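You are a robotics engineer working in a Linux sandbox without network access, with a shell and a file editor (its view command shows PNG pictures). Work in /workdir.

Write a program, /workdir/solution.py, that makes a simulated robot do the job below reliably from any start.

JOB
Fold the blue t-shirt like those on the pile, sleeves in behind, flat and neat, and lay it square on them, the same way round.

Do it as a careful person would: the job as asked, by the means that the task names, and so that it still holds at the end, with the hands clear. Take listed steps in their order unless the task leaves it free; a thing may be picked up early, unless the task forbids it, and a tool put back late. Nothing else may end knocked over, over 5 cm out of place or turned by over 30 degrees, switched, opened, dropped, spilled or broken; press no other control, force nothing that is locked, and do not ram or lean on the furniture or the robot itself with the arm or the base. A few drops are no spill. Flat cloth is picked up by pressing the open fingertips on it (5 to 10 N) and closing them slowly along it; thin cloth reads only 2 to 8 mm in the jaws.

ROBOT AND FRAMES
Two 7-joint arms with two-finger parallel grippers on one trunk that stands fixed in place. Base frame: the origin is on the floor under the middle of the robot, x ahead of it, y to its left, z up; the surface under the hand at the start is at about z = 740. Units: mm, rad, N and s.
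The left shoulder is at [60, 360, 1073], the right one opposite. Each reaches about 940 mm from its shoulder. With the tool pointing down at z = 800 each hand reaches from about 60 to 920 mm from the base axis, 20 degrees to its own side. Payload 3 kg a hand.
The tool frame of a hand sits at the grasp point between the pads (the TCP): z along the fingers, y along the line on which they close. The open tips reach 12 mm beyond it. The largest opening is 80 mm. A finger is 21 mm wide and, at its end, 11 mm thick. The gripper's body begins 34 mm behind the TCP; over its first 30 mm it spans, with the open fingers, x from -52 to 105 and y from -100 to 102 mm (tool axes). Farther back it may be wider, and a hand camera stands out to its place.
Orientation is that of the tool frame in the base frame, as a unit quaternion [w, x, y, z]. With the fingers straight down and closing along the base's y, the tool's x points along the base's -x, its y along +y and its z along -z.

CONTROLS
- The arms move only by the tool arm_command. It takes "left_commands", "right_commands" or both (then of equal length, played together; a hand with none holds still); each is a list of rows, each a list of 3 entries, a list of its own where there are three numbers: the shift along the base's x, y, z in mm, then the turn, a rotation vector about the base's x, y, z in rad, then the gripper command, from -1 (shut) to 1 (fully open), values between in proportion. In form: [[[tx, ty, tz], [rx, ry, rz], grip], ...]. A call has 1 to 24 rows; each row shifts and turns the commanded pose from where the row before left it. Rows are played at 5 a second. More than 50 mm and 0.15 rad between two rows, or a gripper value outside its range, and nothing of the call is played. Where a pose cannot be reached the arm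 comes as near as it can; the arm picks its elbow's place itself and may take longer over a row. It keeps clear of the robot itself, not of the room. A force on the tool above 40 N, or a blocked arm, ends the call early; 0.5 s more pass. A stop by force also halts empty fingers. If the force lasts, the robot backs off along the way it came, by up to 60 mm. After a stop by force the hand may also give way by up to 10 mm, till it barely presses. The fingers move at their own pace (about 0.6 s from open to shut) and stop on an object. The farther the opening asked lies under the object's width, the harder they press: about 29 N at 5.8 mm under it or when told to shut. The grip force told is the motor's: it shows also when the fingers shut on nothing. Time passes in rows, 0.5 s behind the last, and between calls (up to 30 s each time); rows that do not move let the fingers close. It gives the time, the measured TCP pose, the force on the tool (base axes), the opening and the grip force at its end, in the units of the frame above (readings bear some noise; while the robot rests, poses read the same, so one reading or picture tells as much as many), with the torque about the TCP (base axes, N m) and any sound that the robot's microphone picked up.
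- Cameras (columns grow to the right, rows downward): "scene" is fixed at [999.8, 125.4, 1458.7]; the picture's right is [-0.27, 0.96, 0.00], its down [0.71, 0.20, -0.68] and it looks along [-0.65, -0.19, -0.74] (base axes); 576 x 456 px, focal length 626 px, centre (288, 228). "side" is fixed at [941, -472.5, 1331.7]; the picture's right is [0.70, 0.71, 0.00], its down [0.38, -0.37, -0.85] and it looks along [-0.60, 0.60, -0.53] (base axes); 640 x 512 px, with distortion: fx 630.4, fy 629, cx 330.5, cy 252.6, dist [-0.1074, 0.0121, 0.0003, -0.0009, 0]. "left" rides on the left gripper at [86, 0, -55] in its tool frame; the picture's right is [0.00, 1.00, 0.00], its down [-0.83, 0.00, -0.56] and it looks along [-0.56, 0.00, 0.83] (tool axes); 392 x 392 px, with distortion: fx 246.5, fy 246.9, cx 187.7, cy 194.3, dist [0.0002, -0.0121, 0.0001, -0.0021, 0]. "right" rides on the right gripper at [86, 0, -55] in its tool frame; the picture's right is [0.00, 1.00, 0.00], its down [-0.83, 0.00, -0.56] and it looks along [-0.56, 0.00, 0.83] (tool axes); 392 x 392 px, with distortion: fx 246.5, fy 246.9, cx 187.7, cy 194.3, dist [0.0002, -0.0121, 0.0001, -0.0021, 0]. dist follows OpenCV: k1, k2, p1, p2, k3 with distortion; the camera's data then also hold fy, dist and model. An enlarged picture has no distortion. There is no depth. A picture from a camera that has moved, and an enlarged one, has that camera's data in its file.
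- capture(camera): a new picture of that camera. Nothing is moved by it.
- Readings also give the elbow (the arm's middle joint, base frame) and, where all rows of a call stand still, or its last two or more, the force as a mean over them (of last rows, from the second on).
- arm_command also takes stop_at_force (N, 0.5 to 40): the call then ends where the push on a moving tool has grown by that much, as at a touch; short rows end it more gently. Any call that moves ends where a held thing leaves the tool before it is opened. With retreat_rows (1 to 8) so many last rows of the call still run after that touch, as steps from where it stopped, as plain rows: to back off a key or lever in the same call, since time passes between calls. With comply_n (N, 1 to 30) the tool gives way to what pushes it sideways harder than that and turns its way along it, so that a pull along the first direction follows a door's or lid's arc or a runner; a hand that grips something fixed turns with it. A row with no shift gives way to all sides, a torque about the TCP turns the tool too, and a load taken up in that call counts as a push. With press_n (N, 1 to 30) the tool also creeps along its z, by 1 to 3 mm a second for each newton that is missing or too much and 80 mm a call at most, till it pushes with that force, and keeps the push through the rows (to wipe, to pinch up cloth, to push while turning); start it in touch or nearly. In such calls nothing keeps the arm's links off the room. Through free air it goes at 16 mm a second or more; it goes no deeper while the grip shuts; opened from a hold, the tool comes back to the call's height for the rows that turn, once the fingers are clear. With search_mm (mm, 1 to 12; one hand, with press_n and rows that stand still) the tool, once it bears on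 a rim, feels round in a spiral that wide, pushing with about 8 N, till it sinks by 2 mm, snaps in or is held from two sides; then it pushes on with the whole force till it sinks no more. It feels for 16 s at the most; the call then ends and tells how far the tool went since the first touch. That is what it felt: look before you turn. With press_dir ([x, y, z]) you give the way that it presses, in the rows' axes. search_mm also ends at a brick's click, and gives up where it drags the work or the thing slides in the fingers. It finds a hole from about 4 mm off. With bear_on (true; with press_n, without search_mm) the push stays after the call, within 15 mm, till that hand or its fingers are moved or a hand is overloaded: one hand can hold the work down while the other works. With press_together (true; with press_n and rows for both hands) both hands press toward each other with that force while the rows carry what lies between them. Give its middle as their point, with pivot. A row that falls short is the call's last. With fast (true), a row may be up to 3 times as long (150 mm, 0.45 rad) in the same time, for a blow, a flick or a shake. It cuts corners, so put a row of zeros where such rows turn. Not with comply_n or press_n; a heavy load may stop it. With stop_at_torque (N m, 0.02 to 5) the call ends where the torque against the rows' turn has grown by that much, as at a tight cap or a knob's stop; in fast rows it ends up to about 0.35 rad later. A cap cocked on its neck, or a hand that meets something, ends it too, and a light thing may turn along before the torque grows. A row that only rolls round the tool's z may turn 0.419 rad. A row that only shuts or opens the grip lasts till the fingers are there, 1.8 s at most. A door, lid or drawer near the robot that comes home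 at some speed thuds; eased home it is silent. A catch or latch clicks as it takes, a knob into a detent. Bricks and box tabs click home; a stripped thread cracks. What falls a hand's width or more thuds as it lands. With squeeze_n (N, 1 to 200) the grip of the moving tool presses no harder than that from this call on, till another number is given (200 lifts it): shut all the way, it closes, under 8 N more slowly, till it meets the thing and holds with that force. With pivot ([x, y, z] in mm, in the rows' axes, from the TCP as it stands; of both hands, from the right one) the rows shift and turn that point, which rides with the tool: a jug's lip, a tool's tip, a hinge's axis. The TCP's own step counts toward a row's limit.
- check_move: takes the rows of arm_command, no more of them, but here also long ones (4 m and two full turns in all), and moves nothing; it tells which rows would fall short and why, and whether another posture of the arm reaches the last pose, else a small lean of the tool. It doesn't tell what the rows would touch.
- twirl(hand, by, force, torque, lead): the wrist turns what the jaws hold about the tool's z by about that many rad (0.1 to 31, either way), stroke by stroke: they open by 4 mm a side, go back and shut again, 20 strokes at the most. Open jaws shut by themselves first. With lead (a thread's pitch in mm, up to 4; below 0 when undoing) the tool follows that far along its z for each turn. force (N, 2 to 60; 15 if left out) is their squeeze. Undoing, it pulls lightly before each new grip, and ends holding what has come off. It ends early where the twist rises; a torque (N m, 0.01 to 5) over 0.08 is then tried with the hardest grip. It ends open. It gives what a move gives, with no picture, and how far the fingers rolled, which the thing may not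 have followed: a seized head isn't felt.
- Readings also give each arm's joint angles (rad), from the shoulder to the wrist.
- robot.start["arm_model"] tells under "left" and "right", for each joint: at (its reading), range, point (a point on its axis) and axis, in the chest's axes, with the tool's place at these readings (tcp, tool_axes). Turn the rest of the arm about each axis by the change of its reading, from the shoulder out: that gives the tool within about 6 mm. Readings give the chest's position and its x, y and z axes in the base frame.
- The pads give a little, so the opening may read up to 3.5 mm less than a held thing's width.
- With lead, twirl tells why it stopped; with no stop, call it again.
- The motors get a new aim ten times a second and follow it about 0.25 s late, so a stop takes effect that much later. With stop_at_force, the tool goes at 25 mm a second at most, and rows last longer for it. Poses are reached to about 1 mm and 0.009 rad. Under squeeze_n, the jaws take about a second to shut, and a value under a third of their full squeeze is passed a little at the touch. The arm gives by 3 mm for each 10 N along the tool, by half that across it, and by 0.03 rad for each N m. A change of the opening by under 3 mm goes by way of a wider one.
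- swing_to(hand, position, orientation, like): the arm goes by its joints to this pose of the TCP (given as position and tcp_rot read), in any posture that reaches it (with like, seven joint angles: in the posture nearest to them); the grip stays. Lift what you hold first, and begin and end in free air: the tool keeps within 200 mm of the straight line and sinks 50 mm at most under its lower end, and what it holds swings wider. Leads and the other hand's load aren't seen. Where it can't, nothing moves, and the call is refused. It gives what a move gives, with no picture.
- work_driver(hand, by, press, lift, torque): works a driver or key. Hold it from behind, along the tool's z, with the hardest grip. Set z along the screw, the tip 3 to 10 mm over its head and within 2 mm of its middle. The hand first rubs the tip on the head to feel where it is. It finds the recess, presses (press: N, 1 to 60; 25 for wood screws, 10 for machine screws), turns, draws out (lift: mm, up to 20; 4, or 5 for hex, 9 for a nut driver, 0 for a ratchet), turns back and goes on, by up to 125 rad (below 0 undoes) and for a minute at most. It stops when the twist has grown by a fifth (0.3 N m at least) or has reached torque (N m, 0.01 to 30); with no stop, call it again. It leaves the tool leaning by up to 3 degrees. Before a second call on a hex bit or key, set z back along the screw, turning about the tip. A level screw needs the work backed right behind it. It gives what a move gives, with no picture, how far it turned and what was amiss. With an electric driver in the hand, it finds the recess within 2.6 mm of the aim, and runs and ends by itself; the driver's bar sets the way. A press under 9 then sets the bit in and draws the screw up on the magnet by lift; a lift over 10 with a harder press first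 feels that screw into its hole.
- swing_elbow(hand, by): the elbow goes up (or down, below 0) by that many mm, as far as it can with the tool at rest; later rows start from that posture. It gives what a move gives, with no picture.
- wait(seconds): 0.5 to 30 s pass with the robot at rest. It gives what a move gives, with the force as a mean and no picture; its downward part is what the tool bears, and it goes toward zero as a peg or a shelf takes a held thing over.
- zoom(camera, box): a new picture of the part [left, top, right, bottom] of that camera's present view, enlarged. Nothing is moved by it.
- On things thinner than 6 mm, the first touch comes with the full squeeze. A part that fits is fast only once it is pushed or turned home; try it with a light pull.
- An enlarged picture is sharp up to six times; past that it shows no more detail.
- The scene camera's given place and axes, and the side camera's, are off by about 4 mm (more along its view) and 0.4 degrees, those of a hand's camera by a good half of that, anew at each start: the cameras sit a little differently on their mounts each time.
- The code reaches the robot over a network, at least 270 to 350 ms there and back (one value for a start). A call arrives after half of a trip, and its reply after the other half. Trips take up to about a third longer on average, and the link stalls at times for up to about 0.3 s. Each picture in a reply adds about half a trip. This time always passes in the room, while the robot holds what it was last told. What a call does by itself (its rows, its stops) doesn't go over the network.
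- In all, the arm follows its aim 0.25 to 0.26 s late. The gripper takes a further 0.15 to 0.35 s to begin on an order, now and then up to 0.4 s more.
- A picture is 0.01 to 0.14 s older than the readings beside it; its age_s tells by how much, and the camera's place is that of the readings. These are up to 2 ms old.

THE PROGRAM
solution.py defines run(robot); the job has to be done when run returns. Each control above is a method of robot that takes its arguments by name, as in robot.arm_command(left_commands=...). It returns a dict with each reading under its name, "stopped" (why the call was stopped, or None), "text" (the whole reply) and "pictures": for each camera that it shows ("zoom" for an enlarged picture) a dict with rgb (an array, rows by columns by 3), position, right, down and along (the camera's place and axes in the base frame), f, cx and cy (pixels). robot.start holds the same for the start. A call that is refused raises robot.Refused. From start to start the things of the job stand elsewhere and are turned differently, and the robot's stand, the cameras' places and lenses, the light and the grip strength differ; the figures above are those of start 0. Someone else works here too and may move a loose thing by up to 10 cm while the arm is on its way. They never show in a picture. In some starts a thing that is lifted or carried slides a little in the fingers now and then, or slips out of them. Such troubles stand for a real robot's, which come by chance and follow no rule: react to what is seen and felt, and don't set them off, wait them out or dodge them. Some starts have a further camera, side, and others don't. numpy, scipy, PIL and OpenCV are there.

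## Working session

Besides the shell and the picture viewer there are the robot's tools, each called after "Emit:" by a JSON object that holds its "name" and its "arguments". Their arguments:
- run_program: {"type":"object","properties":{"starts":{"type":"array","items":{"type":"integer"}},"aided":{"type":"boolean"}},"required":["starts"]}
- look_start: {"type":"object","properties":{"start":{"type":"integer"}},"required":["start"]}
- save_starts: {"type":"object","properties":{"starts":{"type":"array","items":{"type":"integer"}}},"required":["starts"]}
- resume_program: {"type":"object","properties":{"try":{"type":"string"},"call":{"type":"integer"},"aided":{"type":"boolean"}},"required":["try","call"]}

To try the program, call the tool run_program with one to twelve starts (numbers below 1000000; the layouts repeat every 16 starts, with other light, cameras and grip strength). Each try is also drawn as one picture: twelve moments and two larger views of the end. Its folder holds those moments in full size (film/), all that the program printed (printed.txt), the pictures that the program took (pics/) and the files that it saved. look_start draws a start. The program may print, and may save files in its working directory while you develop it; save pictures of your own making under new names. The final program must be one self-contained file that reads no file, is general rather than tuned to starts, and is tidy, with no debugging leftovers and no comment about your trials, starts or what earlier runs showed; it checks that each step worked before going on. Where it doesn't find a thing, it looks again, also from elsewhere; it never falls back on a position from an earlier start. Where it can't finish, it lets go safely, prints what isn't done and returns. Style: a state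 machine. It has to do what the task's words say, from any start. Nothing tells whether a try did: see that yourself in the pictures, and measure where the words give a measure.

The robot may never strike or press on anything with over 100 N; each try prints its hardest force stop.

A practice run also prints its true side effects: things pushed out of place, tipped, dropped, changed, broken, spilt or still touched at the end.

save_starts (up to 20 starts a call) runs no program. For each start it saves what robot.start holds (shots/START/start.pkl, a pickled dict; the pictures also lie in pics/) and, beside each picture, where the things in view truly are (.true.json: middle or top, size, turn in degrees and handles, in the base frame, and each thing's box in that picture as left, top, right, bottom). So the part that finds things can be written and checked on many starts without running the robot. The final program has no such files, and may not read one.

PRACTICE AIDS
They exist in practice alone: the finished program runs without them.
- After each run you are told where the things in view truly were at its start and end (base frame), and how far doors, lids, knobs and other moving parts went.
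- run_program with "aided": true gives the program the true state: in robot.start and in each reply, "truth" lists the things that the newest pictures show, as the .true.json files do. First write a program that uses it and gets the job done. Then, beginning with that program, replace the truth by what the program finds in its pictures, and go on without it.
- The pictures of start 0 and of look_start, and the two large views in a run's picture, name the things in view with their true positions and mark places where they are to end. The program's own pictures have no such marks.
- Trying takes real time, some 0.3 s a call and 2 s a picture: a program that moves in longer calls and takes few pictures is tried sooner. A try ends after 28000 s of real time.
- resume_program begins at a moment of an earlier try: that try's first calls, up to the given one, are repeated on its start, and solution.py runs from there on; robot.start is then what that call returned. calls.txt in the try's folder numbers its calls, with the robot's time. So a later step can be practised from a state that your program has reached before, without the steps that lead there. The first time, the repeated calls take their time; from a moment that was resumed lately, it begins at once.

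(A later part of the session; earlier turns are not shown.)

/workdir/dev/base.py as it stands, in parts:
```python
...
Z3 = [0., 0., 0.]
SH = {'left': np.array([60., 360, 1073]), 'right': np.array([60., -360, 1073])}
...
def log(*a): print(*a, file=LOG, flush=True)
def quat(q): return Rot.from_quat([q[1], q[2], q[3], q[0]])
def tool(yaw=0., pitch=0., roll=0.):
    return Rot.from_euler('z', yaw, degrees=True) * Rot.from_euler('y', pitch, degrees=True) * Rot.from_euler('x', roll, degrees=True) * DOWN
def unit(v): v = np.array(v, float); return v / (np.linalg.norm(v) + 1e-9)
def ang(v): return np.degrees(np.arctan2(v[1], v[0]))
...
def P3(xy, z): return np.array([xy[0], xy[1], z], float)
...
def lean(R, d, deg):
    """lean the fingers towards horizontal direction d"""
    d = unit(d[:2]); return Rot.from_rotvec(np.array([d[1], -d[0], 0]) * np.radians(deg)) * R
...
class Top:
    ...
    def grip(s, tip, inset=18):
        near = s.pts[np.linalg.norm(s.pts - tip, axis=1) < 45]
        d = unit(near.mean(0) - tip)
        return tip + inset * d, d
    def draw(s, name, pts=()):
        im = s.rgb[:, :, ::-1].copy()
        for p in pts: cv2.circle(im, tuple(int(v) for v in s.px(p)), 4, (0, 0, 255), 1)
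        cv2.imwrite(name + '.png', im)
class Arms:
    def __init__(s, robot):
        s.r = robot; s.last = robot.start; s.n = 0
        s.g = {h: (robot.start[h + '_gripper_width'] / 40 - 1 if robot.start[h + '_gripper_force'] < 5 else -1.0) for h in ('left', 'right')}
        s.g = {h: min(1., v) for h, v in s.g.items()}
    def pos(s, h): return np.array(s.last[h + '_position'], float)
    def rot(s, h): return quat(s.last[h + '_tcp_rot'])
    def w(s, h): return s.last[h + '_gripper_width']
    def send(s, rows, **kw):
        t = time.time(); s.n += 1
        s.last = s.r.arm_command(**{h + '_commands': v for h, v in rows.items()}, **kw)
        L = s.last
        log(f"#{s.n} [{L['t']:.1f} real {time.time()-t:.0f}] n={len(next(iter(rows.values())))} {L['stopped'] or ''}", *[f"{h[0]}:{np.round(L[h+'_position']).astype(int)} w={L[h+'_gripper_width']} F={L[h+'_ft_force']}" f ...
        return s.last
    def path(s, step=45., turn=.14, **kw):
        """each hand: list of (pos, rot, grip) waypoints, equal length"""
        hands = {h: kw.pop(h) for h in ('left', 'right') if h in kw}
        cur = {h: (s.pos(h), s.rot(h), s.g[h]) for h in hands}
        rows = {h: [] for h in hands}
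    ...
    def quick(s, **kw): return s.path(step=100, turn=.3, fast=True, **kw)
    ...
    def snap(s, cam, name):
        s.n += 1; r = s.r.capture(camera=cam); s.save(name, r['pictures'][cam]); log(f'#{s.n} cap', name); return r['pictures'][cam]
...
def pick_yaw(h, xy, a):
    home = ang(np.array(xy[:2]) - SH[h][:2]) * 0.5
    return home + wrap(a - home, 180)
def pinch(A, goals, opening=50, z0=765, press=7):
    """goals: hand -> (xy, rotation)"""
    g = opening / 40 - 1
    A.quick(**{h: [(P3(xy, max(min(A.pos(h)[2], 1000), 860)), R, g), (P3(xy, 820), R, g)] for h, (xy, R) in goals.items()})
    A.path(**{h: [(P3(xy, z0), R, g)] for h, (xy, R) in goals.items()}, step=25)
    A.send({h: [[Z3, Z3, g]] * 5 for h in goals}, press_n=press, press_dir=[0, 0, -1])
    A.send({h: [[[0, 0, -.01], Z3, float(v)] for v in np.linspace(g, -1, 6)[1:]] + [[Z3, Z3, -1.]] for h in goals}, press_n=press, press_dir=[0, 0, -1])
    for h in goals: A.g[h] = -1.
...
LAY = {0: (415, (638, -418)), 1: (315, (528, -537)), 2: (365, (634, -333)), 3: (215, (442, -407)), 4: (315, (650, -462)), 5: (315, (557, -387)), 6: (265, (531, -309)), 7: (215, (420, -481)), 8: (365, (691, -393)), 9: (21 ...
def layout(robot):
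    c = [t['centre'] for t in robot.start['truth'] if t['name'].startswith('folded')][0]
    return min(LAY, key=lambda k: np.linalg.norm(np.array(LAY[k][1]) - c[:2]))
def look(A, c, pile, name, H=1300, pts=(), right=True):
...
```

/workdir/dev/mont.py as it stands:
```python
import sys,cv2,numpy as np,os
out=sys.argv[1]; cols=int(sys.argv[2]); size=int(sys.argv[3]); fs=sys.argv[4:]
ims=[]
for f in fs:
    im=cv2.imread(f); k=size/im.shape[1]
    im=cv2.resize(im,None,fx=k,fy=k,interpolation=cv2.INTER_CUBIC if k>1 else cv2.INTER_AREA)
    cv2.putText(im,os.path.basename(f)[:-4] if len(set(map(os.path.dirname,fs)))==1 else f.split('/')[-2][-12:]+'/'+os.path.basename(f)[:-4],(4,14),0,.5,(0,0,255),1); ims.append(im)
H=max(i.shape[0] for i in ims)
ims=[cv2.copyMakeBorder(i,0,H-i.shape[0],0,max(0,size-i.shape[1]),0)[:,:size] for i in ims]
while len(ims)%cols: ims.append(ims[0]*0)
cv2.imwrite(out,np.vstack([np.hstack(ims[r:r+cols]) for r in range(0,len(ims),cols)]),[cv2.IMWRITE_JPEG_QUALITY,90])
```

```bash
cd /workdir; cut -c1-170 runs/008_start3/log.txt; grep -E "z=|stopp" runs/008_start10/log.txt | cut -c1-140
```

```text
#1 [1.5 real 1] n=3  l:[451 299 852] w=50.0 F=[0.7, 0.0, 0.4]
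#2 [3.0 real 1] n=3  l:[449 300 758] w=50.0 F=[0.4, 0.1, 0.1]
    z=758.40 None [0. 0. 0.]
#3 [4.9 real 2] n=8 stopped in row 5 (left hand): the force on the tool passed its limit at 40 N (the readings are from after the stop); the commanded pose is now the mea
    z=752.00 [-0.15, 0.29, 1.89] [0. 0. 0.]
#4 [7.0 real 2] n=4  l:[449 300 752] w=0.0 F=[-1.8, -0.4, 4.3]
    z=751.90 [-1.01, 0.16, 2.8] [0. 0. 0.]
#5 [8.8 real 2] n=2  l:[450 300 799] w=49.7 F=[0.1, 0.4, 0.2]
#6 [10.9 real 2] n=5  l:[451 301 849] w=49.7 F=[0.8, 0.8, 0.2]
#7 [12.2 real 1] n=2  l:[450 300 762] w=49.7 F=[-0.2, -0.8, -0.2]
    z=761.50 None [ 0.06  0.25 -0.02]
#8 [14.7 real 2] n=8  l:[450 300 752] w=49.5 F=[-2.2, -0.2, 5.3]
    z=752.00 [-1.15, 0.17, 2.9] [0.   0.   0.14]
#9 [16.0 real 2] n=2  l:[450 300 752] w=49.5 F=[-1.7, 0.2, 6.6]
    z=752.00 [-2.11, 0.64, 5.8] [0.   0.   0.14]
#10 [18.8 real 2] n=7  l:[451 300 752] w=0.0 F=[1.2, 1.8, 6.1]
    z=751.90 None [-0.07 -0.09  0.14]
#11 [20.7 real 1] n=2  l:[448 300 798] w=50.4 F=[0.2, -0.1, -0.5]
#12 [22.9 real 2] n=7  l:[701 250 851] w=50.4 F=[-0.3, 0.3, -0.2]
#13 [24.4 real 1] n=3  l:[701 249 761] w=50.4 F=[-0.8, 0.0, 1.2]
    z=761.10 None [ 0.09 -0.58 -0.59]
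#14 [26.9 real 2] n=8  l:[701 249 752] w=50.4 F=[0.2, -0.7, 4.3]
    z=752.30 [-0.52, 0.05, 3.44] [ 0.2  -0.54 -0.74]
#15 [30.0 real 2] n=6  l:[701 249 752] w=0.2 F=[-3.2, 1.3, 5.7]
    z=752.40 None [-0.13 -0.66 -0.59]
#16 [31.8 real 1] n=2  l:[699 250 798] w=49.4 F=[-0.7, 0.7, -0.5]
#17 [33.3 real 1] n=3  l:[499 252 849] w=49.4 F=[0.4, -0.8, -0.4]
#18 [34.6 real 1] n=2  l:[500 249 760] w=49.4 F=[0.2, -0.1, 1.2]
    z=760.30 None [ 0.    0.32 -0.32]
#19 [37.1 real 2] n=8  l:[500 250 752] w=49.0 F=[-2.2, 1.0, 8.1]
    z=752.00 [-0.96, 0.08, 3.91] [ 0.    0.   -0.32]
#20 [38.8 real 1] n=4 stopped in row 4 (left hand): the force on the tool passed its limit at 40 N (the readings are from after the stop); the commanded pose is now the m
    z=751.80 [-0.26, 0.4, 5.5] [ 0.    0.   -0.32]
#21 [40.5 real 2] n=2  l:[499 250 800] w=50.4 F=[0.1, 0.4, 0.5]
#22 [43.0 real 2] n=8  l:[600 351 850] w=50.4 F=[0.6, -0.5, -0.2]
#23 [44.6 real 1] n=3  l:[601 349 760] w=50.4 F=[0.6, -1.6, -0.3]
    z=760.00 None [-0.22  0.08  0.01]
#24 [47.1 real 2] n=8  l:[601 350 752] w=50.5 F=[-0.5, 0.4, 3.9]
    z=752.00 [-0.91, 0.09, 3.44] [-0.19 -0.18  0.01]
#25 [48.4 real 1] n=2  l:[601 350 752] w=50.5 F=[0.8, 0.2, 3.5]
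    z=752.00 [0.44, 0.17, 4.01] [-0.19 -0.18  0.01]
#26 [50.8 real 2] n=7 stopped in row 5 (left hand): the force on the tool passed its limit at 40 N (the readings are from after the stop); the commanded pose is now the m
    z=751.90 None [-0.07  0.15  0.38]
#27 [52.6 real 2] n=2  l:[599 350 800] w=49.5 F=[-0.2, -0.5, 0.1]
#28 [54.1 real 1] n=3  l:[500 350 850] w=49.5 F=[0.1, 0.7, 0.3]
#29 [55.4 real 1] n=2  l:[500 351 762] w=49.5 F=[-0.2, -0.1, 0.9]
    z=761.50 None [ 0.11  0.11 -0.34]
#30 [57.5 real 2] n=8 stopped in row 6 (left hand): the force on the tool passed its limit at 40 N (the readings are from after the stop); the commanded pose is now the m
    z=751.90 [-0.24, -0.27, 0.84] [ 0.    0.11 -0.23]
#31 [60.5 real 2] n=6  l:[500 351 753] w=0.0 F=[-0.8, -0.7, -0.4]
    z=753.10 None [ 0.    0.11 -0.34]
#32 [62.3 real 1] n=2  l:[500 350 800] w=50.0 F=[-0.9, 0.3, -0.7]
#33 [64.2 real 1] n=4  r:[ 440 -408  810] w=40.0 F=[0.2, -0.3, 0.2]
#34 [67.5 real 3] n=12  r:[ 440 -408  792] w=40.0 F=[-2.3, 0.8, 6.7]
#35 [70.0 real 4] n=8  r:[ 440 -375  792] w=40.0 F=[-0.1, -0.6, 1.9]
#36 [71.9 real 3] n=5  r:[ 442 -408  997] w=40.0 F=[0.6, 0.1, -0.1]
#37 cap p
    z=759.30 None [0.   0.11 0.  ]
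    z=751.90 [-0.89, 0.01, 3.52] [0. 0. 0.]
#4 [6.8 real 2] n=4 stopped in row 1 (left hand): the force on the tool passed its limit at 40 N (the readings are from after the stop); the
    z=751.90 None [0. 0. 0.]
    z=760.60 None [-0.16 -0.01 -0.02]
    z=751.90 [-0.41, 0.77, 3.09] [0.   0.   0.14]
    z=751.90 [-0.27, 2.18, 5.69] [0.   0.   0.14]
#10 [17.9 real 2] n=7 stopped in row 4 (left hand): the force on the tool passed its limit at 40 N (the readings are from after the stop); t
    z=751.90 None [0.   0.   0.14]
    z=759.10 None [ 0.19 -0.18 -0.23]
    z=751.90 [-0.58, 0.24, 3.77] [ 0.19 -0.18 -0.23]
#15 [28.1 real 2] n=6 stopped in row 4 (left hand): the force on the tool passed its limit at 40 N (the readings are from after the stop); t
    z=751.90 None [ 0.04 -0.11 -0.23]
    z=760.50 None [0.32 0.32 0.  ]
    z=752.10 [-0.93, 0.46, 3.42] [ 0.16 -0.    0.  ]
#20 [36.9 real 2] n=4 stopped in row 2 (left hand): the force on the tool passed its limit at 40 N (the readings are from after the stop); t
    z=751.90 [-0.77, 0.97, 7.1] [ 0.16 -0.    0.08]
    z=759.20 None [-0.11  0.04 -0.13]
    z=751.90 [-1.93, 0.09, 4.01] [0.   0.   0.01]
    z=751.90 [-3.32, 0.03, 7.08] [0.   0.   0.01]
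#26 [47.2 real 1] n=7 stopped in row 1 (left hand): the force on the tool passed its limit at 40 N (the readings are from after the stop); t
    z=752.40 None [-0.08 -0.22  0.01]
    z=761.80 None [0.11 0.11 0.  ]
    z=751.90 [-1.21, 0.26, 3.05] [0. 0. 0.]
#31 [56.3 real 1] n=6 stopped in row 2 (left hand): the force on the tool passed its limit at 40 N (the readings are from after the stop); t
    z=751.80 None [0.   0.11 0.  ]
```

```bash
cd /workdir; python3 - <<'E'
s=open('dev/base.py').read()
s=s.replace("""        s.g = {h: min(1., v) for h, v in s.g.items()}
    def pos(s, h): return np.array(s.last[h + '_position'], float)
    def rot(s, h): return quat(s.last[h + '_tcp_rot'])
""","""        s.g = {h: min(1., v) for h, v in s.g.items()}
        s.cmd = {}
        for h in SH: s.sync(h)
    def sync(s, h): s.cmd[h] = (s.meas(h), quat(s.last[h + '_tcp_rot']))
    def meas(s, h): return np.array(s.last[h + '_position'], float)
    def pos(s, h): return s.cmd[h][0].copy()
    def rot(s, h): return s.cmd[h][1]
""")
s=s.replace("""        L = s.last
        log(""","""        L = s.last
        for h, v in rows.items():
            p, R = s.cmd[h]
            for r in v: p = p + r[0]; R = Rot.from_rotvec(r[1]) * R
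            s.cmd[h] = (p, R)
            if L['stopped'] or 'press_n' in kw or any('reach' in k for k in L): s.sync(h)
        log(""")
s=s.replace("{np.round(L[h+'_position']).astype(int)} w","{np.round(L[h+'_position']).astype(int)} e={np.round(s.meas(h)-s.pos(h),1)} w")
open('dev/base.py','w').write(s)
E
cat > dev/e6.py <<'E'
def run(robot):
    A = Arms(robot)
    h = 'left'
    for i, (xy, yaw) in enumerate([([450, 300], 0), ([450, 300], -80), ([700, 250], 40), ([500, 250], 90), ([800, 250], -40), ([500, 350], 0)]):
        R = tool(yaw); g = .25
        A.quick(left=[(P3(xy, 850), R, g), (P3(xy, 790), R, g)])
        A.path(left=[(P3(xy, 770), R, g), (P3(xy, 760), R, g), (P3(xy, 756), R, g)])
        A.send({h: [[[0, 0, 755 - A.meas(h)[2]], Z3, g]]}); log('   z', A.meas(h)[2])
        A.send({h: [[[0, 0, .05], Z3, float(v)] for v in np.linspace(g, -1, 5)[1:]] + [[[0, 0, .05], Z3, -1]] * (i % 3)}); log('   z', A.meas(h)[2]); A.g[h] = -1
        A.path(left=[(P3(xy, 800), R, -1)])
E
cat dev/base.py dev/e6.py > solution.py
```

```text
(no output)
```

Emit:
{"name": "run_program", "arguments": {"starts": [3,10], "aided": true}}

```text
start 3: the program ran to its end; ended at 54 s after 30 calls; force stops 0; side effects: none; picture: runs/009_start3/film.png
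truly, at the start (base frame, mm): blue t-shirt middle [477.0, -76.0, 762.0]; folded blue t-shirt middle [442.0, -407.0, 771.0], turned -95.0 degrees; folded blue t-shirt middle [452.0, -409.0, 750.0], turned -97.0 degrees
truly, at the end (base frame, mm): blue t-shirt middle [477.0, -76.0, 762.0]; folded blue t-shirt middle [442.0, -407.0, 771.0], turned -95.0 degrees; folded blue t-shirt middle [452.0, -409.0, 750.0], turned -97.0 degrees

start 10: the program ran to its end; ended at 50 s after 30 calls; force stops 2, the hardest at 49 N; side effects: none; picture: runs/009_start10/film.png
truly, at the start (base frame, mm): blue t-shirt middle [495.0, -181.0, 762.0]; folded blue t-shirt middle [456.0, -452.0, 771.0], turned -107.0 degrees; folded blue t-shirt middle [465.0, -451.0, 750.0], turned -110.0 degrees; grey returns bin middle [940.0, 170.0, 787.0], turned -2.0 degrees
truly, at the end (base frame, mm): blue t-shirt middle [495.0, -181.0, 762.0]; folded blue t-shirt middle [456.0, -452.0, 771.0], turned -107.0 degrees; folded blue t-shirt middle [465.0, -451.0, 750.0], turned -110.0 degrees
```

```bash
cd /workdir; cut -c1-110 runs/009_start3/log.txt; cut -c1-110 runs/009_start10/log.txt | head -24
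```

```text
#1 [1.6 real 1] n=4  l:[451 300 791] e=[ 0.7 -0.4  1. ] w=50.0 F=[0.6, -0.4, 0.8]
#2 [3.1 real 1] n=3  l:[450 300 756] e=[0.5 0.1 0.1] w=50.0 F=[0.3, 0.2, -0.1]
#3 [4.2 real 1] n=1  l:[450 300 755] e=[0.3 0.1 0.1] w=50.0 F=[-0.9, 0.1, 0.6]
   z 755.0
#4 [6.4 real 1] n=4  l:[450 299 755] e=[ 0.4 -0.8  0.2] w=0.0 F=[-0.1, -0.1, 0.3]
   z 755.3
#5 [8.2 real 2] n=1  l:[451 300 800] e=[ 1.1 -0.2  0.3] w=0.0 F=[0.2, 0.2, 0.0]
#6 [10.3 real 2] n=6  l:[450 299 791] e=[-0.1 -0.7  0.6] w=49.8 F=[0.2, 0.6, 0.3]
#7 [12.6 real 2] n=3  l:[450 300 756] e=[-0.1  0.1 -0.3] w=49.8 F=[-0.4, 0.0, 0.4]
#8 [13.8 real 1] n=1  l:[450 300 756] e=[-0.2  0.   0.3] w=49.8 F=[-0.4, -0.9, -0.7]
   z 755.6
#9 [16.1 real 1] n=5  l:[450 300 756] e=[-0.2  0.   0.1] w=0.0 F=[0.1, 0.1, 0.4]
   z 755.6
#10 [17.9 real 2] n=1  l:[451 299 801] e=[ 0.6 -1.   0.6] w=0.0 F=[0.1, 0.9, -0.5]
#11 [21.1 real 3] n=8  l:[699 249 790] e=[-1.  -0.7 -0.4] w=49.5 F=[0.8, 0.6, 0.1]
#12 [22.6 real 1] n=3  l:[700 250 756] e=[ 0.   0.1 -0.3] w=49.5 F=[-0.5, -1.4, 0.3]
#13 [23.7 real 1] n=1  l:[700 250 756] e=[-0.1  0.1  0.3] w=49.5 F=[0.2, -0.2, 0.3]
   z 755.6
#14 [26.8 real 2] n=6  l:[700 250 756] e=[-0.4  0.4 -0.1] w=0.3 F=[0.3, -0.7, -0.8]
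   z 755.5
#15 [28.1 real 1] n=1  l:[699 250 801] e=[-1.2  0.3  0.7] w=0.3 F=[0.2, 0.3, 0.0]
#16 [30.0 real 1] n=4  l:[500 250 793] e=[-0.2  0.   2.6] w=50.1 F=[-0.3, -0.4, -0.4]
#17 [31.5 real 2] n=3  l:[500 250 757] e=[-0.3  0.   1.4] w=50.1 F=[0.6, -0.4, -0.5]
#18 [32.7 real 1] n=1  l:[500 250 754] e=[-0.2  0.1  0.4] w=50.1 F=[0.2, -1.0, 0.5]
   z 754.0
#19 [34.8 real 1] n=4  l:[500 250 754] e=[-0.2  0.   0.5] w=0.0 F=[0.3, -0.7, 0.1]
   z 754.3
#20 [36.8 real 1] n=2  l:[500 249 800] e=[ 0.2 -0.9 -0.2] w=0.0 F=[-0.3, 1.0, 0.2]
#21 [39.5 real 2] n=9  l:[803 250 796] e=[3.2 0.4 5.8] w=50.6 F=[0.3, -0.3, 6.8]
#22 [41.0 real 1] n=3  l:[800 250 756] e=[ 0.5 -0.3 -0.3] w=50.6 F=[-0.1, 0.6, 0.2]
#23 [42.1 real 1] n=1  l:[800 250 755] e=[ 0.2 -0.1  0. ] w=50.6 F=[-0.7, 0.1, -0.4]
   z 755.3
#24 [44.3 real 2] n=5  l:[800 250 756] e=[ 0.5 -0.1  0.4] w=0.0 F=[0.6, -0.3, 0.3]
   z 755.9
#25 [45.6 real 1] n=1  l:[800 250 800] e=[ 0.4 -0.1  0.5] w=0.0 F=[-0.7, 0.5, 0.2]
#26 [47.7 real 1] n=5  l:[500 352 789] e=[ 0.3  1.6 -1.2] w=49.8 F=[0.6, 1.0, -1.5]
#27 [49.2 real 1] n=3  l:[500 350 757] e=[ 0.4 -0.1  0.6] w=49.8 F=[-0.7, 0.2, 0.2]
#28 [50.3 real 1] n=1  l:[500 350 754] e=[ 0.  -0.2  0.1] w=49.8 F=[-0.1, -0.5, -0.4]
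   z 754.5
#29 [52.9 real 2] n=6  l:[500 350 756] e=[ 0.4 -0.1  1. ] w=0.0 F=[0.5, -0.4, 0.8]
   z 755.7
#30 [54.1 real 1] n=2  l:[500 350 801] e=[-0.2  0.   0.8] w=0.0 F=[-0.3, 0.7, -0.4]
#1 [1.8 real 1] n=4  l:[448 300 790] e=[-1.6 -0.2  0.1] w=50.3 F=[0.5, 0.8, 0.1]
#2 [3.2 real 1] n=3  l:[450 300 756] e=[ 0.1 -0.3 -0.3] w=50.3 F=[-0.9, 0.3, 0.7]
#3 [4.3 real 1] n=1  l:[450 300 756] e=[ 0.  -0.3  0.6] w=50.3 F=[0.7, -0.6, 0.3]
   z 755.9
#4 [6.2 real 1] n=4  l:[450 300 755] e=[ 0.  -0.4 -0.2] w=0.1 F=[-0.7, 0.3, 0.4]
   z 755.3
#5 [7.2 real 1] n=1  l:[450 300 800] e=[-0.2 -0.1  0. ] w=0.1 F=[0.0, 0.5, -0.1]
#6 [9.5 real 2] n=6  l:[449 300 790] e=[-1.  -0.3  0.4] w=50.1 F=[0.3, -0.6, 0.5]
#7 [10.9 real 1] n=3  l:[450 299 757] e=[-0.2 -0.7  0.7] w=50.1 F=[0.3, 0.3, 0.6]
#8 [12.0 real 1] n=1  l:[449 300 755] e=[-0.9 -0.2  0.3] w=50.1 F=[-0.1, 1.3, 0.3]
   z 754.6
#9 [14.6 real 2] n=5  l:[450 299 756] e=[ 0.3 -0.7  1.3] w=0.0 F=[0.7, -0.2, 0.1]
   z 755.8
#10 [15.8 real 1] n=2  l:[450 300 801] e=[0.1 0.2 0.7] w=0.0 F=[0.1, 0.0, -0.5]
#11 [18.5 real 2] n=8  l:[701 250 790] e=[ 0.8  0.3 -0.4] w=50.3 F=[0.1, 0.3, -1.1]
#12 [20.0 real 2] n=3  l:[700 251 757] e=[0.3 0.6 0.9] w=50.3 F=[0.0, 0.0, -0.6]
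#13 [21.2 real 1] n=1  l:[700 250 755] e=[0.2 0.5 0.9] w=50.3 F=[0.7, 0.3, -0.7]
   z 755.0
#14 [23.7 real 2] n=6  l:[700 250 755] e=[0.2 0.5 0.8] w=0.0 F=[-0.6, -0.3, 0.1]
   z 755.2
#15 [25.0 real 1] n=2  l:[700 250 800] e=[-0.2 -0.1  0.4] w=0.0 F=[0.6, 0.1, -0.2]
#16 [26.7 real 2] n=4  l:[499 249 792] e=[-1.1 -1.2  1.6] w=49.9 F=[-0.2, 0.4, -0.1]
#17 [28.2 real 1] n=3  l:[500 249 757] e=[-0.5 -1.1  0.9] w=49.9 F=[0.2, -0.1, -0.4]
#18 [29.3 real 1] n=1  l:[500 249 755] e=[-0.4 -0.9  0.5] w=49.9 F=[0.1, -0.2, 0.7]
```

```bash
cd /workdir; grep stopped runs/009_start10/log.txt | cut -c1-60,170-300; python3 - <<'E'
s=open('dev/base.py').read()
a=s.index('def pinch(A'); b=s.index('PARK = ')
s=s[:a]+'''def wrist(h, p, R):
    z = R.apply([0, 0, 1]); d = np.asarray(p) - 207 * z - SH[h]; a = d @ z
    return np.hypot(a, np.linalg.norm(d - a * z) - 88)
def reach(h, p, R, most=60):
    for t in range(0, most + 1, 5):
        R2 = lean(R, np.asarray(p) - SH[h], t)
        if wrist(h, p, R2) < 695: break
    return np.array(p, float), R2
def pinch(A, goals, opening=45, z0=753.3):
    """goals: hand -> (xy, rotation)"""
    g = opening / 40 - 1
    A.quick(**{h: [(P3(xy, max(min(A.pos(h)[2], 950), 860)), R, g), (P3(xy, 800), R, g)] for h, (xy, R) in goals.items()})
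    A.path(**{h: [(P3(xy, 772),), (P3(xy, 760),), (P3(xy, 755),), (P3(xy, z0),)] for h, (xy, R) in goals.items()})
    rows = {}
    for h in goals:
        F = A.last[h + '_ft_force'][2]
        rows[h] = [[[0, 0, max(0, F - 9) * .3 + .02], Z3, g - (g + 1) / 4]] + [[[0, 0, .02], Z3, float(v)] for v in np.linspace(g, -1, 5)[2:]] + [[Z3, Z3, -1.], [[0, 0, 10], Z3, -1.], [[0, 0, 25], Z3, -1.]]
        A.g[h] = -1.
    A.send(rows)
    return all(A.w(h) > 1 for h in goals)
def release(A, hands, g=0.):
    A.send({h: [[Z3, Z3, g], [[0, 0, 25], Z3, g], [[0, 0, 45], Z3, g]] for h in hands})
    for h in hands: A.g[h] = g
'''+s[b:]
open('dev/base.py','w').write(s)
E
cat > dev/e7.py <<'E'
def hang_lay(A, xs, y0, y1):
    h = 'left'
    p = A.pos(h); R = A.rot(h)
    top = np.array([xs, y0 + 10, 1290])
    A.path(left=[reach(h, (p + top) / 2, R), reach(h, top, R)], step=90, turn=.3, fast=True)
    A.path(left=[reach(h, [xs, y0 + 30, 1220], R), reach(h, [xs, y0 + 190, 1080], R), ([xs, y1 - 50, 800], R), ([xs, y1, 768], R)], step=60, turn=.2, fast=True)
    release(A, [h])
def two(A, T, a, b, c, x_far, x_near, L, name, stretch=True):
    if a[1] < b[1]: a, b = b, a
    gl, dl = T.grip(a); gr, dr = T.grip(b); T.draw(name, [gl, gr])
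    Rl = tool(pick_yaw('left', gl, ang(dl))); Rr = tool(pick_yaw('right', gr, ang(dr)))
    ok = pinch(A, {'left': reach('left', P3(gl, 753), Rl, 15), 'right': reach('right', P3(gr, 753), Rr, 15)})
    log('held', ok)
    D = np.linalg.norm(gl - gr) / 2; log('span', 2 * D)
    turn = Rot.from_euler('z', 90 - ang(gl - gr), degrees=True)
    Rl = tool(np.clip(pick_yaw('left', gl, ang(dl)) + 90 - ang(gl - gr), -100, 80)); Rr = tool(np.clip(pick_yaw('right', gr, ang(dr)) + 90 - ang(gl - gr), -80, 100))
    def seq(*w, **kw): return A.path(left=[reach('left', [x, c[1] + D, z], Rl) for x, z in w], right=[reach('right', [x, c[1] - D, z], Rr) for x, z in w], **kw)
    xm = (gl[0] + gr[0]) / 2
    seq(((xm + x_far) / 2, 740 + L * .6), (x_far, 740 + L + 40), step=75, turn=.25, fast=True)
    if stretch and ok:
        A.send({'left': [[[0, 5, 0], Z3, -1.]] * 16, 'right': [[[0, -5, 0], Z3, -1.]] * 16}, stop_at_force=2.5)
        D = (A.meas('left')[1] - A.meas('right')[1]) / 2 - 4; log('stretched', 2 * D + 8)
    A.snap('scene', name + '_hang')
    s = np.sign(x_far - x_near)
    seq((x_far, 740 + L - 20), (x_near + 60 * s, 795), (x_near, 768), step=55, turn=.2, fast=True)
    release(A, ['left', 'right'])
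    return np.array([x_near, c[1] + D]), np.array([x_near, c[1] - D])
def run(robot):
    A = Arms(robot); k = layout(robot); x0, pile = LAY[k]
    heap = [t for t in robot.start['truth'] if t['name'] == 'blue t-shirt'][0]
    xn = max(x0 + 30, 350)
    c = np.array([xn + 190, np.clip(pile[1] + 450, 30, 150)])
    T = look(A, heap['centre'], pile, 'a0', H=1100)
    tip = np.array(heap['corners'][{3: 0, 7: 1, 1: 2, 4: 0}[k]][:2])
    tip = T.edge[np.argmin(np.linalg.norm(T.edge - tip, axis=1))]
    xs = max(x0 + 170, 450); y0 = c[1] - 200; y1 = c[1] + 290
    for i in range(4):
        g, d = T.grip(tip); T.draw(f'a{i}', [g])
        if pinch(A, {'left': reach('left', P3(g, 753), tool(pick_yaw('left', g, ang(d))), 15)}):
            hang_lay(A, xs, y0, y1)
        T = look(A, c, pile, f'a{i+1}')
        tip = T.edge[np.argmax(np.linalg.norm(T.edge - [xs, y1], axis=1))]
        tip2 = T.edge[np.argmax(np.linalg.norm(T.edge - tip, axis=1))]
        log('length', np.linalg.norm(tip - tip2))
        if i >= 1: break
    e1, e2 = two(A, T, tip, tip2, c, xn + 330, xn, 330, 'b0')
    T = look(A, c, pile, 'b1')
    far = T.edge[np.argmax(T.edge[:, 0])]
    e = max([e1, e2], key=lambda q: np.linalg.norm(q - far))
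    e = T.edge[np.argmax(T.edge @ unit(e - far))]
    two(A, T, far, e, c, xn + 390, xn, 390, 'b1')
    T = look(A, c, pile, 'b2')
    a = T.edge[np.argmax(T.edge @ [1, .7])]; b = T.edge[np.argmax(T.edge @ [1, -.7])]
    two(A, T, a, b, c, xn + 400, xn, 420, 'b2')
    T = look(A, c, pile, 'b3')
E
cat dev/base.py dev/e7.py > solution.py
```

```text
#22 [36.7 real 1] n=3 stopped in row 3 (left hand): the forcmeasured one l:[811 252 798] e=[0. 0. 0.] w=50.4 F=[-1.5, 0.2, 1.6]
#23 [38.0 real 2] n=1 stopped in row 1 (left hand): the forcmeasured one l:[821 252 797] e=[0. 0. 0.] w=50.4 F=[-1.4, -0.8, 3.5]
```

Emit:
{"name": "run_program", "arguments": {"starts": [3,7,1,4], "aided": true}}

```text
start 3: the program ran to its end; ended at 146 s after 53 calls; force stops 0; side effects: none; picture: runs/010_start3/film.png
truly, at the start (base frame, mm): blue t-shirt middle [477.0, -76.0, 762.0]; folded blue t-shirt middle [442.0, -407.0, 771.0], turned -95.0 degrees; folded blue t-shirt middle [452.0, -409.0, 750.0], turned -97.0 degrees
truly, at the end (base frame, mm): blue t-shirt middle [420.0, 29.0, 746.0]; folded blue t-shirt middle [442.0, -407.0, 771.0], turned -95.0 degrees; folded blue t-shirt middle [452.0, -409.0, 750.0], turned -97.0 degrees

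start 7: the program ran to its end; ended at 127 s after 54 calls; force stops 0; side effects: none; picture: runs/010_start7/film.png
truly, at the start (base frame, mm): blue t-shirt middle [519.0, 36.0, 762.0]; folded blue t-shirt middle [420.0, -481.0, 771.0], turned -99.0 degrees; folded blue t-shirt middle [430.0, -485.0, 750.0], turned -102.0 degrees; grey returns bin middle [940.0, 320.0, 787.0], turned -2.0 degrees
truly, at the end (base frame, mm): blue t-shirt middle [521.0, 41.0, 746.0]; folded blue t-shirt middle [420.0, -481.0, 771.0], turned -99.0 degrees; folded blue t-shirt middle [430.0, -485.0, 750.0], turned -102.0 degrees

start 1: the program ran to its end; ended at 116 s after 54 calls; force stops 0; side effects: none; picture: runs/010_start1/film.png
truly, at the start (base frame, mm): blue t-shirt middle [641.0, -51.0, 762.0]; folded blue t-shirt middle [528.0, -537.0, 771.0], turned -82.0 degrees; folded blue t-shirt middle [539.0, -526.0, 750.0], turned -84.0 degrees
truly, at the end (base frame, mm): blue t-shirt middle [507.0, 20.0, 746.0]; folded blue t-shirt middle [528.0, -537.0, 771.0], turned -82.0 degrees; folded blue t-shirt middle [539.0, -526.0, 750.0], turned -84.0 degrees

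start 4: the program ran to its end; ended at 132 s after 53 calls; force stops 0; side effects: none; picture: runs/010_start4/film.png
truly, at the start (base frame, mm): blue t-shirt middle [582.0, -12.0, 762.0]; folded blue t-shirt middle [650.0, -462.0, 771.0], turned -79.0 degrees; folded blue t-shirt middle [661.0, -450.0, 750.0], turned -82.0 degrees
truly, at the end (base frame, mm): blue t-shirt middle [418.0, 54.0, 746.0]; folded blue t-shirt middle [650.0, -462.0, 771.0], turned -79.0 degrees; folded blue t-shirt middle [661.0, -450.0, 750.0], turned -82.0 degrees
```

```bash
cd /workdir; cut -c1-200 runs/010_start3/log.txt | grep -v -E 'cap|zoom'; for s in 7 1 4; do echo $s; grep -h -i -E "force|reach|held|span|stretched|length" runs/010_start$s/log.txt | cut -c1-150; done;  python3 dev/mont.py pics/m.jpg 6 330 runs/010_start{3,7,1,4}/{a0,a1,b0,b1,b2,b3}.png
```

```text
#1 [2.5 real 2] n=5  l:[ 439  -74 1026] e=[ 2.   1.5 -0. ] w=79.9 F=[0.2, -0.8, 0.5] r:[ 380 -450 1051] e=[0.5 0.  0.9] w=79.9 F=[-1.0, -0.1, -0.4]
#4 [6.4 real 1] n=4  l:[383 -76 799] e=[ 0.1 -0.  -0.9] w=45.2 F=[0.5, -0.1, -0.4]
#5 [8.1 real 7] n=4  l:[384 -76 756] e=[ 0.8 -0.5  2.2] w=45.2 F=[-0.4, 1.7, 5.2]
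#6 [12.2 real 37] n=7  l:[384 -77 788] e=[ 1.  -0.6 -0.2] w=4.4 F=[0.2, -0.3, -0.1]
#7 [14.6 real 22] n=6  l:[ 449 -146 1290] e=[-1.2  0.8 -0.3] w=4.5 F=[0.5, 0.0, 0.2]
#8 [19.1 real 42] n=14  l:[450 333 768] e=[0.1 0.2 0.1] w=4.5 F=[-0.3, -0.4, 0.1]
#9 [22.1 real 25] n=3  l:[450 332 838] e=[ 0.1 -0.6 -0.4] w=40.0 F=[0.3, 0.2, 0.7]
#10 [24.2 real 2] n=6  l:[ 499   43 1226] e=[-0.7 -0.4 -0.3] w=79.9 F=[0.2, 1.2, -0.2] r:[ 380 -450 1051] e=[0.5 0.1 1.1] w=79.9 F=[0.2, 0.2, -0.2]
length 445.1159961178659
#13 [28.5 real 2] n=6  l:[608 -23 800] e=[ 1.1  1.1 -0.1] w=45.1 F=[-0.1, -0.4, -0.4]
#14 [30.3 real 10] n=4  l:[608 -24 755] e=[1.1 0.4 1.4] w=45.1 F=[-0.9, 0.6, 2.9]
#15 [39.0 real 64] n=7  l:[607 -24 788] e=[ 0.1  0.3 -0.9] w=3.3 F=[-0.3, 0.4, -0.9]
#16 [41.2 real 23] n=6  l:[ 448 -149 1290] e=[-2.  -2.   0.2] w=3.3 F=[-0.5, -0.7, -0.4]
#17 [44.9 real 31] n=14  l:[451 333 768] e=[ 0.7 -0.2  0.2] w=3.3 F=[-0.1, 0.0, -0.4]
#18 [47.0 real 17] n=3  l:[451 334 837] e=[ 0.7  0.8 -0.9] w=39.5 F=[-0.2, 0.7, -0.5]
#19 [49.1 real 7] n=6  l:[ 499   44 1228] e=[-0.7  0.6  2.2] w=79.3 F=[-0.3, 1.6, -0.6] r:[ 381 -450 1051] e=[ 0.8 -0.4  1.3] w=79.9 F=[-0.1, -0.7, 0.7]
length 462.78099572043794
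#22 [53.7 real 2] n=7  l:[445 346 800] e=[-0.7  0.3  0.2] w=44.6 F=[0.2, 0.8, 0.1] r:[307 -60 800] e=[ 0.9 -1.4 -0.1] w=45.3 F=[1.0, 0.2, -0.5]
#23 [56.1 real 12] n=4  l:[446 346 753] e=[ 0.4  0.6 -0.1] w=44.6 F=[0.1, -0.4, -1.0] r:[306 -60 753] e=[-0.1 -1.   0. ] w=45.3 F=[0.4, 0.6, -0.3]
#24 [69.4 real 97] n=7  l:[446 346 788] e=[-0.3  0.4 -0.3] w=3.8 F=[1.2, 0.4, -1.9] r:[306 -60 787] e=[ 0.2 -1.4 -1.1] w=3.2 F=[0.3, 0.8, -1.2]
held True
span 428.4149566957735
#25 [72.1 real 26] n=8  l:[ 680  259 1108] e=[ 0.3  1.9 -2. ] w=3.8 F=[0.0, 0.0, 0.2] r:[ 680 -173 1109] e=[ 0.4 -1.4 -0.6] w=3.1 F=[0.3, 0.5, -0.7]
#26 [74.7 real 18] n=16 stopped in row 9 (left hand): the force on the tool changed by as much as was asked; the commanded pose now lies on the row's line, as far along as the tool got l:[ 680  289 11
stretched 492.0
#28 [78.3 real 36] n=11  l:[349 284 768] e=[-0.7 -1.   0.2] w=3.8 F=[-1.3, -2.2, -0.6] r:[ 348 -200  769] e=[-1.7 -1.4  1. ] w=3.1 F=[-0.5, 1.7, 0.1]
#29 [80.5 real 19] n=3  l:[350 285 837] e=[ 0.4  0.  -0.8] w=40.1 F=[-0.7, -0.6, 0.8] r:[ 350 -200  839] e=[-0.  -1.1  1.2] w=40.4 F=[0.9, 0.3, -0.4]
#30 [83.5 real 3] n=6  l:[ 502   46 1226] e=[ 2.3  2.9 -0. ] w=79.8 F=[-0.4, 0.8, 0.3] r:[ 380 -450 1051] e=[-0.  -0.4  0.6] w=40.4 F=[-0.1, 0.0, -0.5]
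#33 [91.2 real 5] n=8  l:[318 260 800] e=[1.2 0.1 0.5] w=44.7 F=[-0.1, -0.1, -0.2] r:[630  10 798] e=[ 0.7  0.6 -1.5] w=44.9 F=[0.6, 0.0, 0.6]
#34 [93.1 real 9] n=4  l:[318 260 753] e=[ 0.8 -0.  -0.2] w=44.7 F=[-0.6, 0.0, -0.3] r:[630   9 755] e=[ 0.2 -0.7  1.5] w=44.9 F=[-0.7, -0.8, 4.2]
#35 [105.7 real 91] n=7  l:[317 260 788] e=[ 0.3 -0.  -0.6] w=4.1 F=[0.9, -1.5, 0.0] r:[628   8 788] e=[-1.3 -2.1 -0.9] w=3.9 F=[-0.5, 0.4, -1.5]
held True
span 400.5233264641573
#36 [108.7 real 31] n=9  l:[ 740  243 1170] e=[ 0.3  0.1 -0.4] w=3.9 F=[0.2, -1.0, -1.6] r:[ 740 -159 1173] e=[-0.5 -1.4  2.6] w=3.9 F=[-1.3, 0.3, -0.6]
#37 [111.0 real 16] n=16 stopped in row 7 (left hand): the force on the tool changed by as much as was asked; the commanded pose now lies on the row's line, as far along as the tool got l:[ 741  268 1
stretched 451.3
#39 [115.0 real 30] n=13  l:[348 266 769] e=[-1.9  1.2  1.4] w=3.9 F=[-0.1, -1.4, -0.8] r:[ 349 -180  768] e=[-0.9 -1.4  0.5] w=3.9 F=[-0.4, 1.6, -0.2]
#40 [118.0 real 22] n=3  l:[348 265 839] e=[-1.6  0.2  0.6] w=39.9 F=[0.2, 0.5, 0.4] r:[ 349 -179  838] e=[-1.1 -0.1 -0.1] w=40.3 F=[-0.7, 0.5, 0.3]
#41 [121.1 real 3] n=7  l:[ 498   46 1226] e=[-2.4  2.8  0.3] w=79.9 F=[0.5, -0.8, 0.1] r:[ 381 -450 1050] e=[1.3 0.2 0.2] w=40.3 F=[-0.5, 0.2, -0.9]
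#44 [127.4 real 3] n=7  l:[539 131 946] e=[0. 0. 0.] w=44.6 F=[-0.6, 0.2, -0.3] r:[621 -60 877] e=[0. 0. 0.] w=45.1 F=[0.7, 0.2, -0.2] left hand out of reach, approached as far as the arm can:row 6 (r
#45 [129.3 real 2] n=7  l:[540 130 842] e=[0. 0. 0.] w=44.6 F=[0.2, 0.3, 0.7] r:[622 -59 796] e=[0. 0. 0.] w=45.1 F=[0.1, -0.3, 0.6] left hand out of reach, approached as far as the arm can:row 3 (row
#46 [132.2 real 2] n=7  l:[540 130 877] e=[ 0.  -0.5 -0.2] w=0.0 F=[0.5, 0.1, -0.2] r:[622 -60 832] e=[-0.4 -1.2  0.4] w=0.0 F=[-0.2, -0.7, -1.0]
held False
span 205.36333758236182
#47 [134.4 real 2] n=6  l:[548 131 884] e=[0. 0. 0.] w=0.0 F=[0.0, 0.1, 0.9] r:[635 -60 885] e=[0. 0. 0.] w=0.0 F=[-0.3, 1.1, 0.5] left hand out of reach, approached as far as the arm can:row 1 (row 1
#49 [139.7 real 5] n=17  l:[350 145 770] e=[-0.4 -0.3  2. ] w=0.0 F=[0.0, -0.6, 0.0] r:[350 -60 768] e=[ 0.3 -0.4 -0.4] w=0.0 F=[0.1, -0.5, -0.8]
#50 [142.5 real 13] n=3  l:[349 145 840] e=[-0.8 -0.6  1.9] w=40.0 F=[1.1, -0.3, 0.1] r:[350 -61 837] e=[ 0.5 -1.  -0.6] w=40.0 F=[0.4, -0.7, -1.1]
#51 [144.8 real 3] n=6  l:[ 498   43 1226] e=[-1.6 -0.   0.7] w=80.2 F=[-0.3, 0.1, -0.1] r:[ 379 -451 1051] e=[-0.8 -0.6  0.8] w=40.0 F=[0.3, -0.3, 0.6]
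7
length 313.639920928443
length 447.150981213281
held True
span 411.28416149576265
#26 [62.0 real 25] n=16 stopped in row 10 (right hand): the force on the tool changed by as much as was asked; the commanded pose now lies on the row'
stretched 487.29999999999995
held True
span 377.9874562427004
#37 [93.0 real 16] n=16 stopped in row 7 (right hand): the force on the tool changed by as much as was asked; the commanded pose now lies on the row's
stretched 425.2
held True
span 286.465874386764
#48 [116.8 real 10] n=16 stopped in row 4 (left hand): the force on the tool changed by as much as was asked; the commanded pose now lies on the row's
stretched 301.5
1
length 461.5639175672206
length 466.9411097772395
held True
span 432.96551495469123
#26 [58.4 real 28] n=16 stopped in row 9 (right hand): the force on the tool changed by as much as was asked; the commanded pose now lies on the row's
stretched 504.0
held True
span 446.5148976543331
#37 [82.1 real 17] n=16 stopped in row 7 (right hand): the force on the tool changed by as much as was asked; the commanded pose now lies on the row's
stretched 499.7
held True
span 277.40127920156954
#48 [105.8 real 11] n=16 stopped in row 4 (left hand): the force on the tool changed by as much as was asked; the commanded pose now lies on the row's
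stretched 300.3
4
length 425.68562343588724
length 393.5892529020578
held True
span 358.10173398978145
#26 [61.4 real 18] n=16 stopped in row 7 (right hand): the force on the tool changed by as much as was asked; the commanded pose now lies on the row's
stretched 410.20000000000005
held True
span 384.9535992390958
#37 [98.0 real 20] n=16 stopped in row 8 (left hand): the force on the tool changed by as much as was asked; the commanded pose now lies on the row's 
stretched 446.1
#44 [112.9 real 3] n=7  l:[600 164 850] e=[0. 0. 0.] w=45.0 F=[-0.2, -0.4, 0.1] r:[ 581 -107  797] e=[0. 0. 0.] w=44.7 F=[0.5, 0.6, -0.6] left hand ou
#45 [115.4 real 2] n=5  l:[599 162 799] e=[0. 0. 0.] w=45.0 F=[0.4, 0.1, -0.6] r:[ 577 -105  775] e=[0. 0. 0.] w=44.7 F=[-0.4, 0.2, 0.3] left hand out
held False
span 267.3777925137655
```

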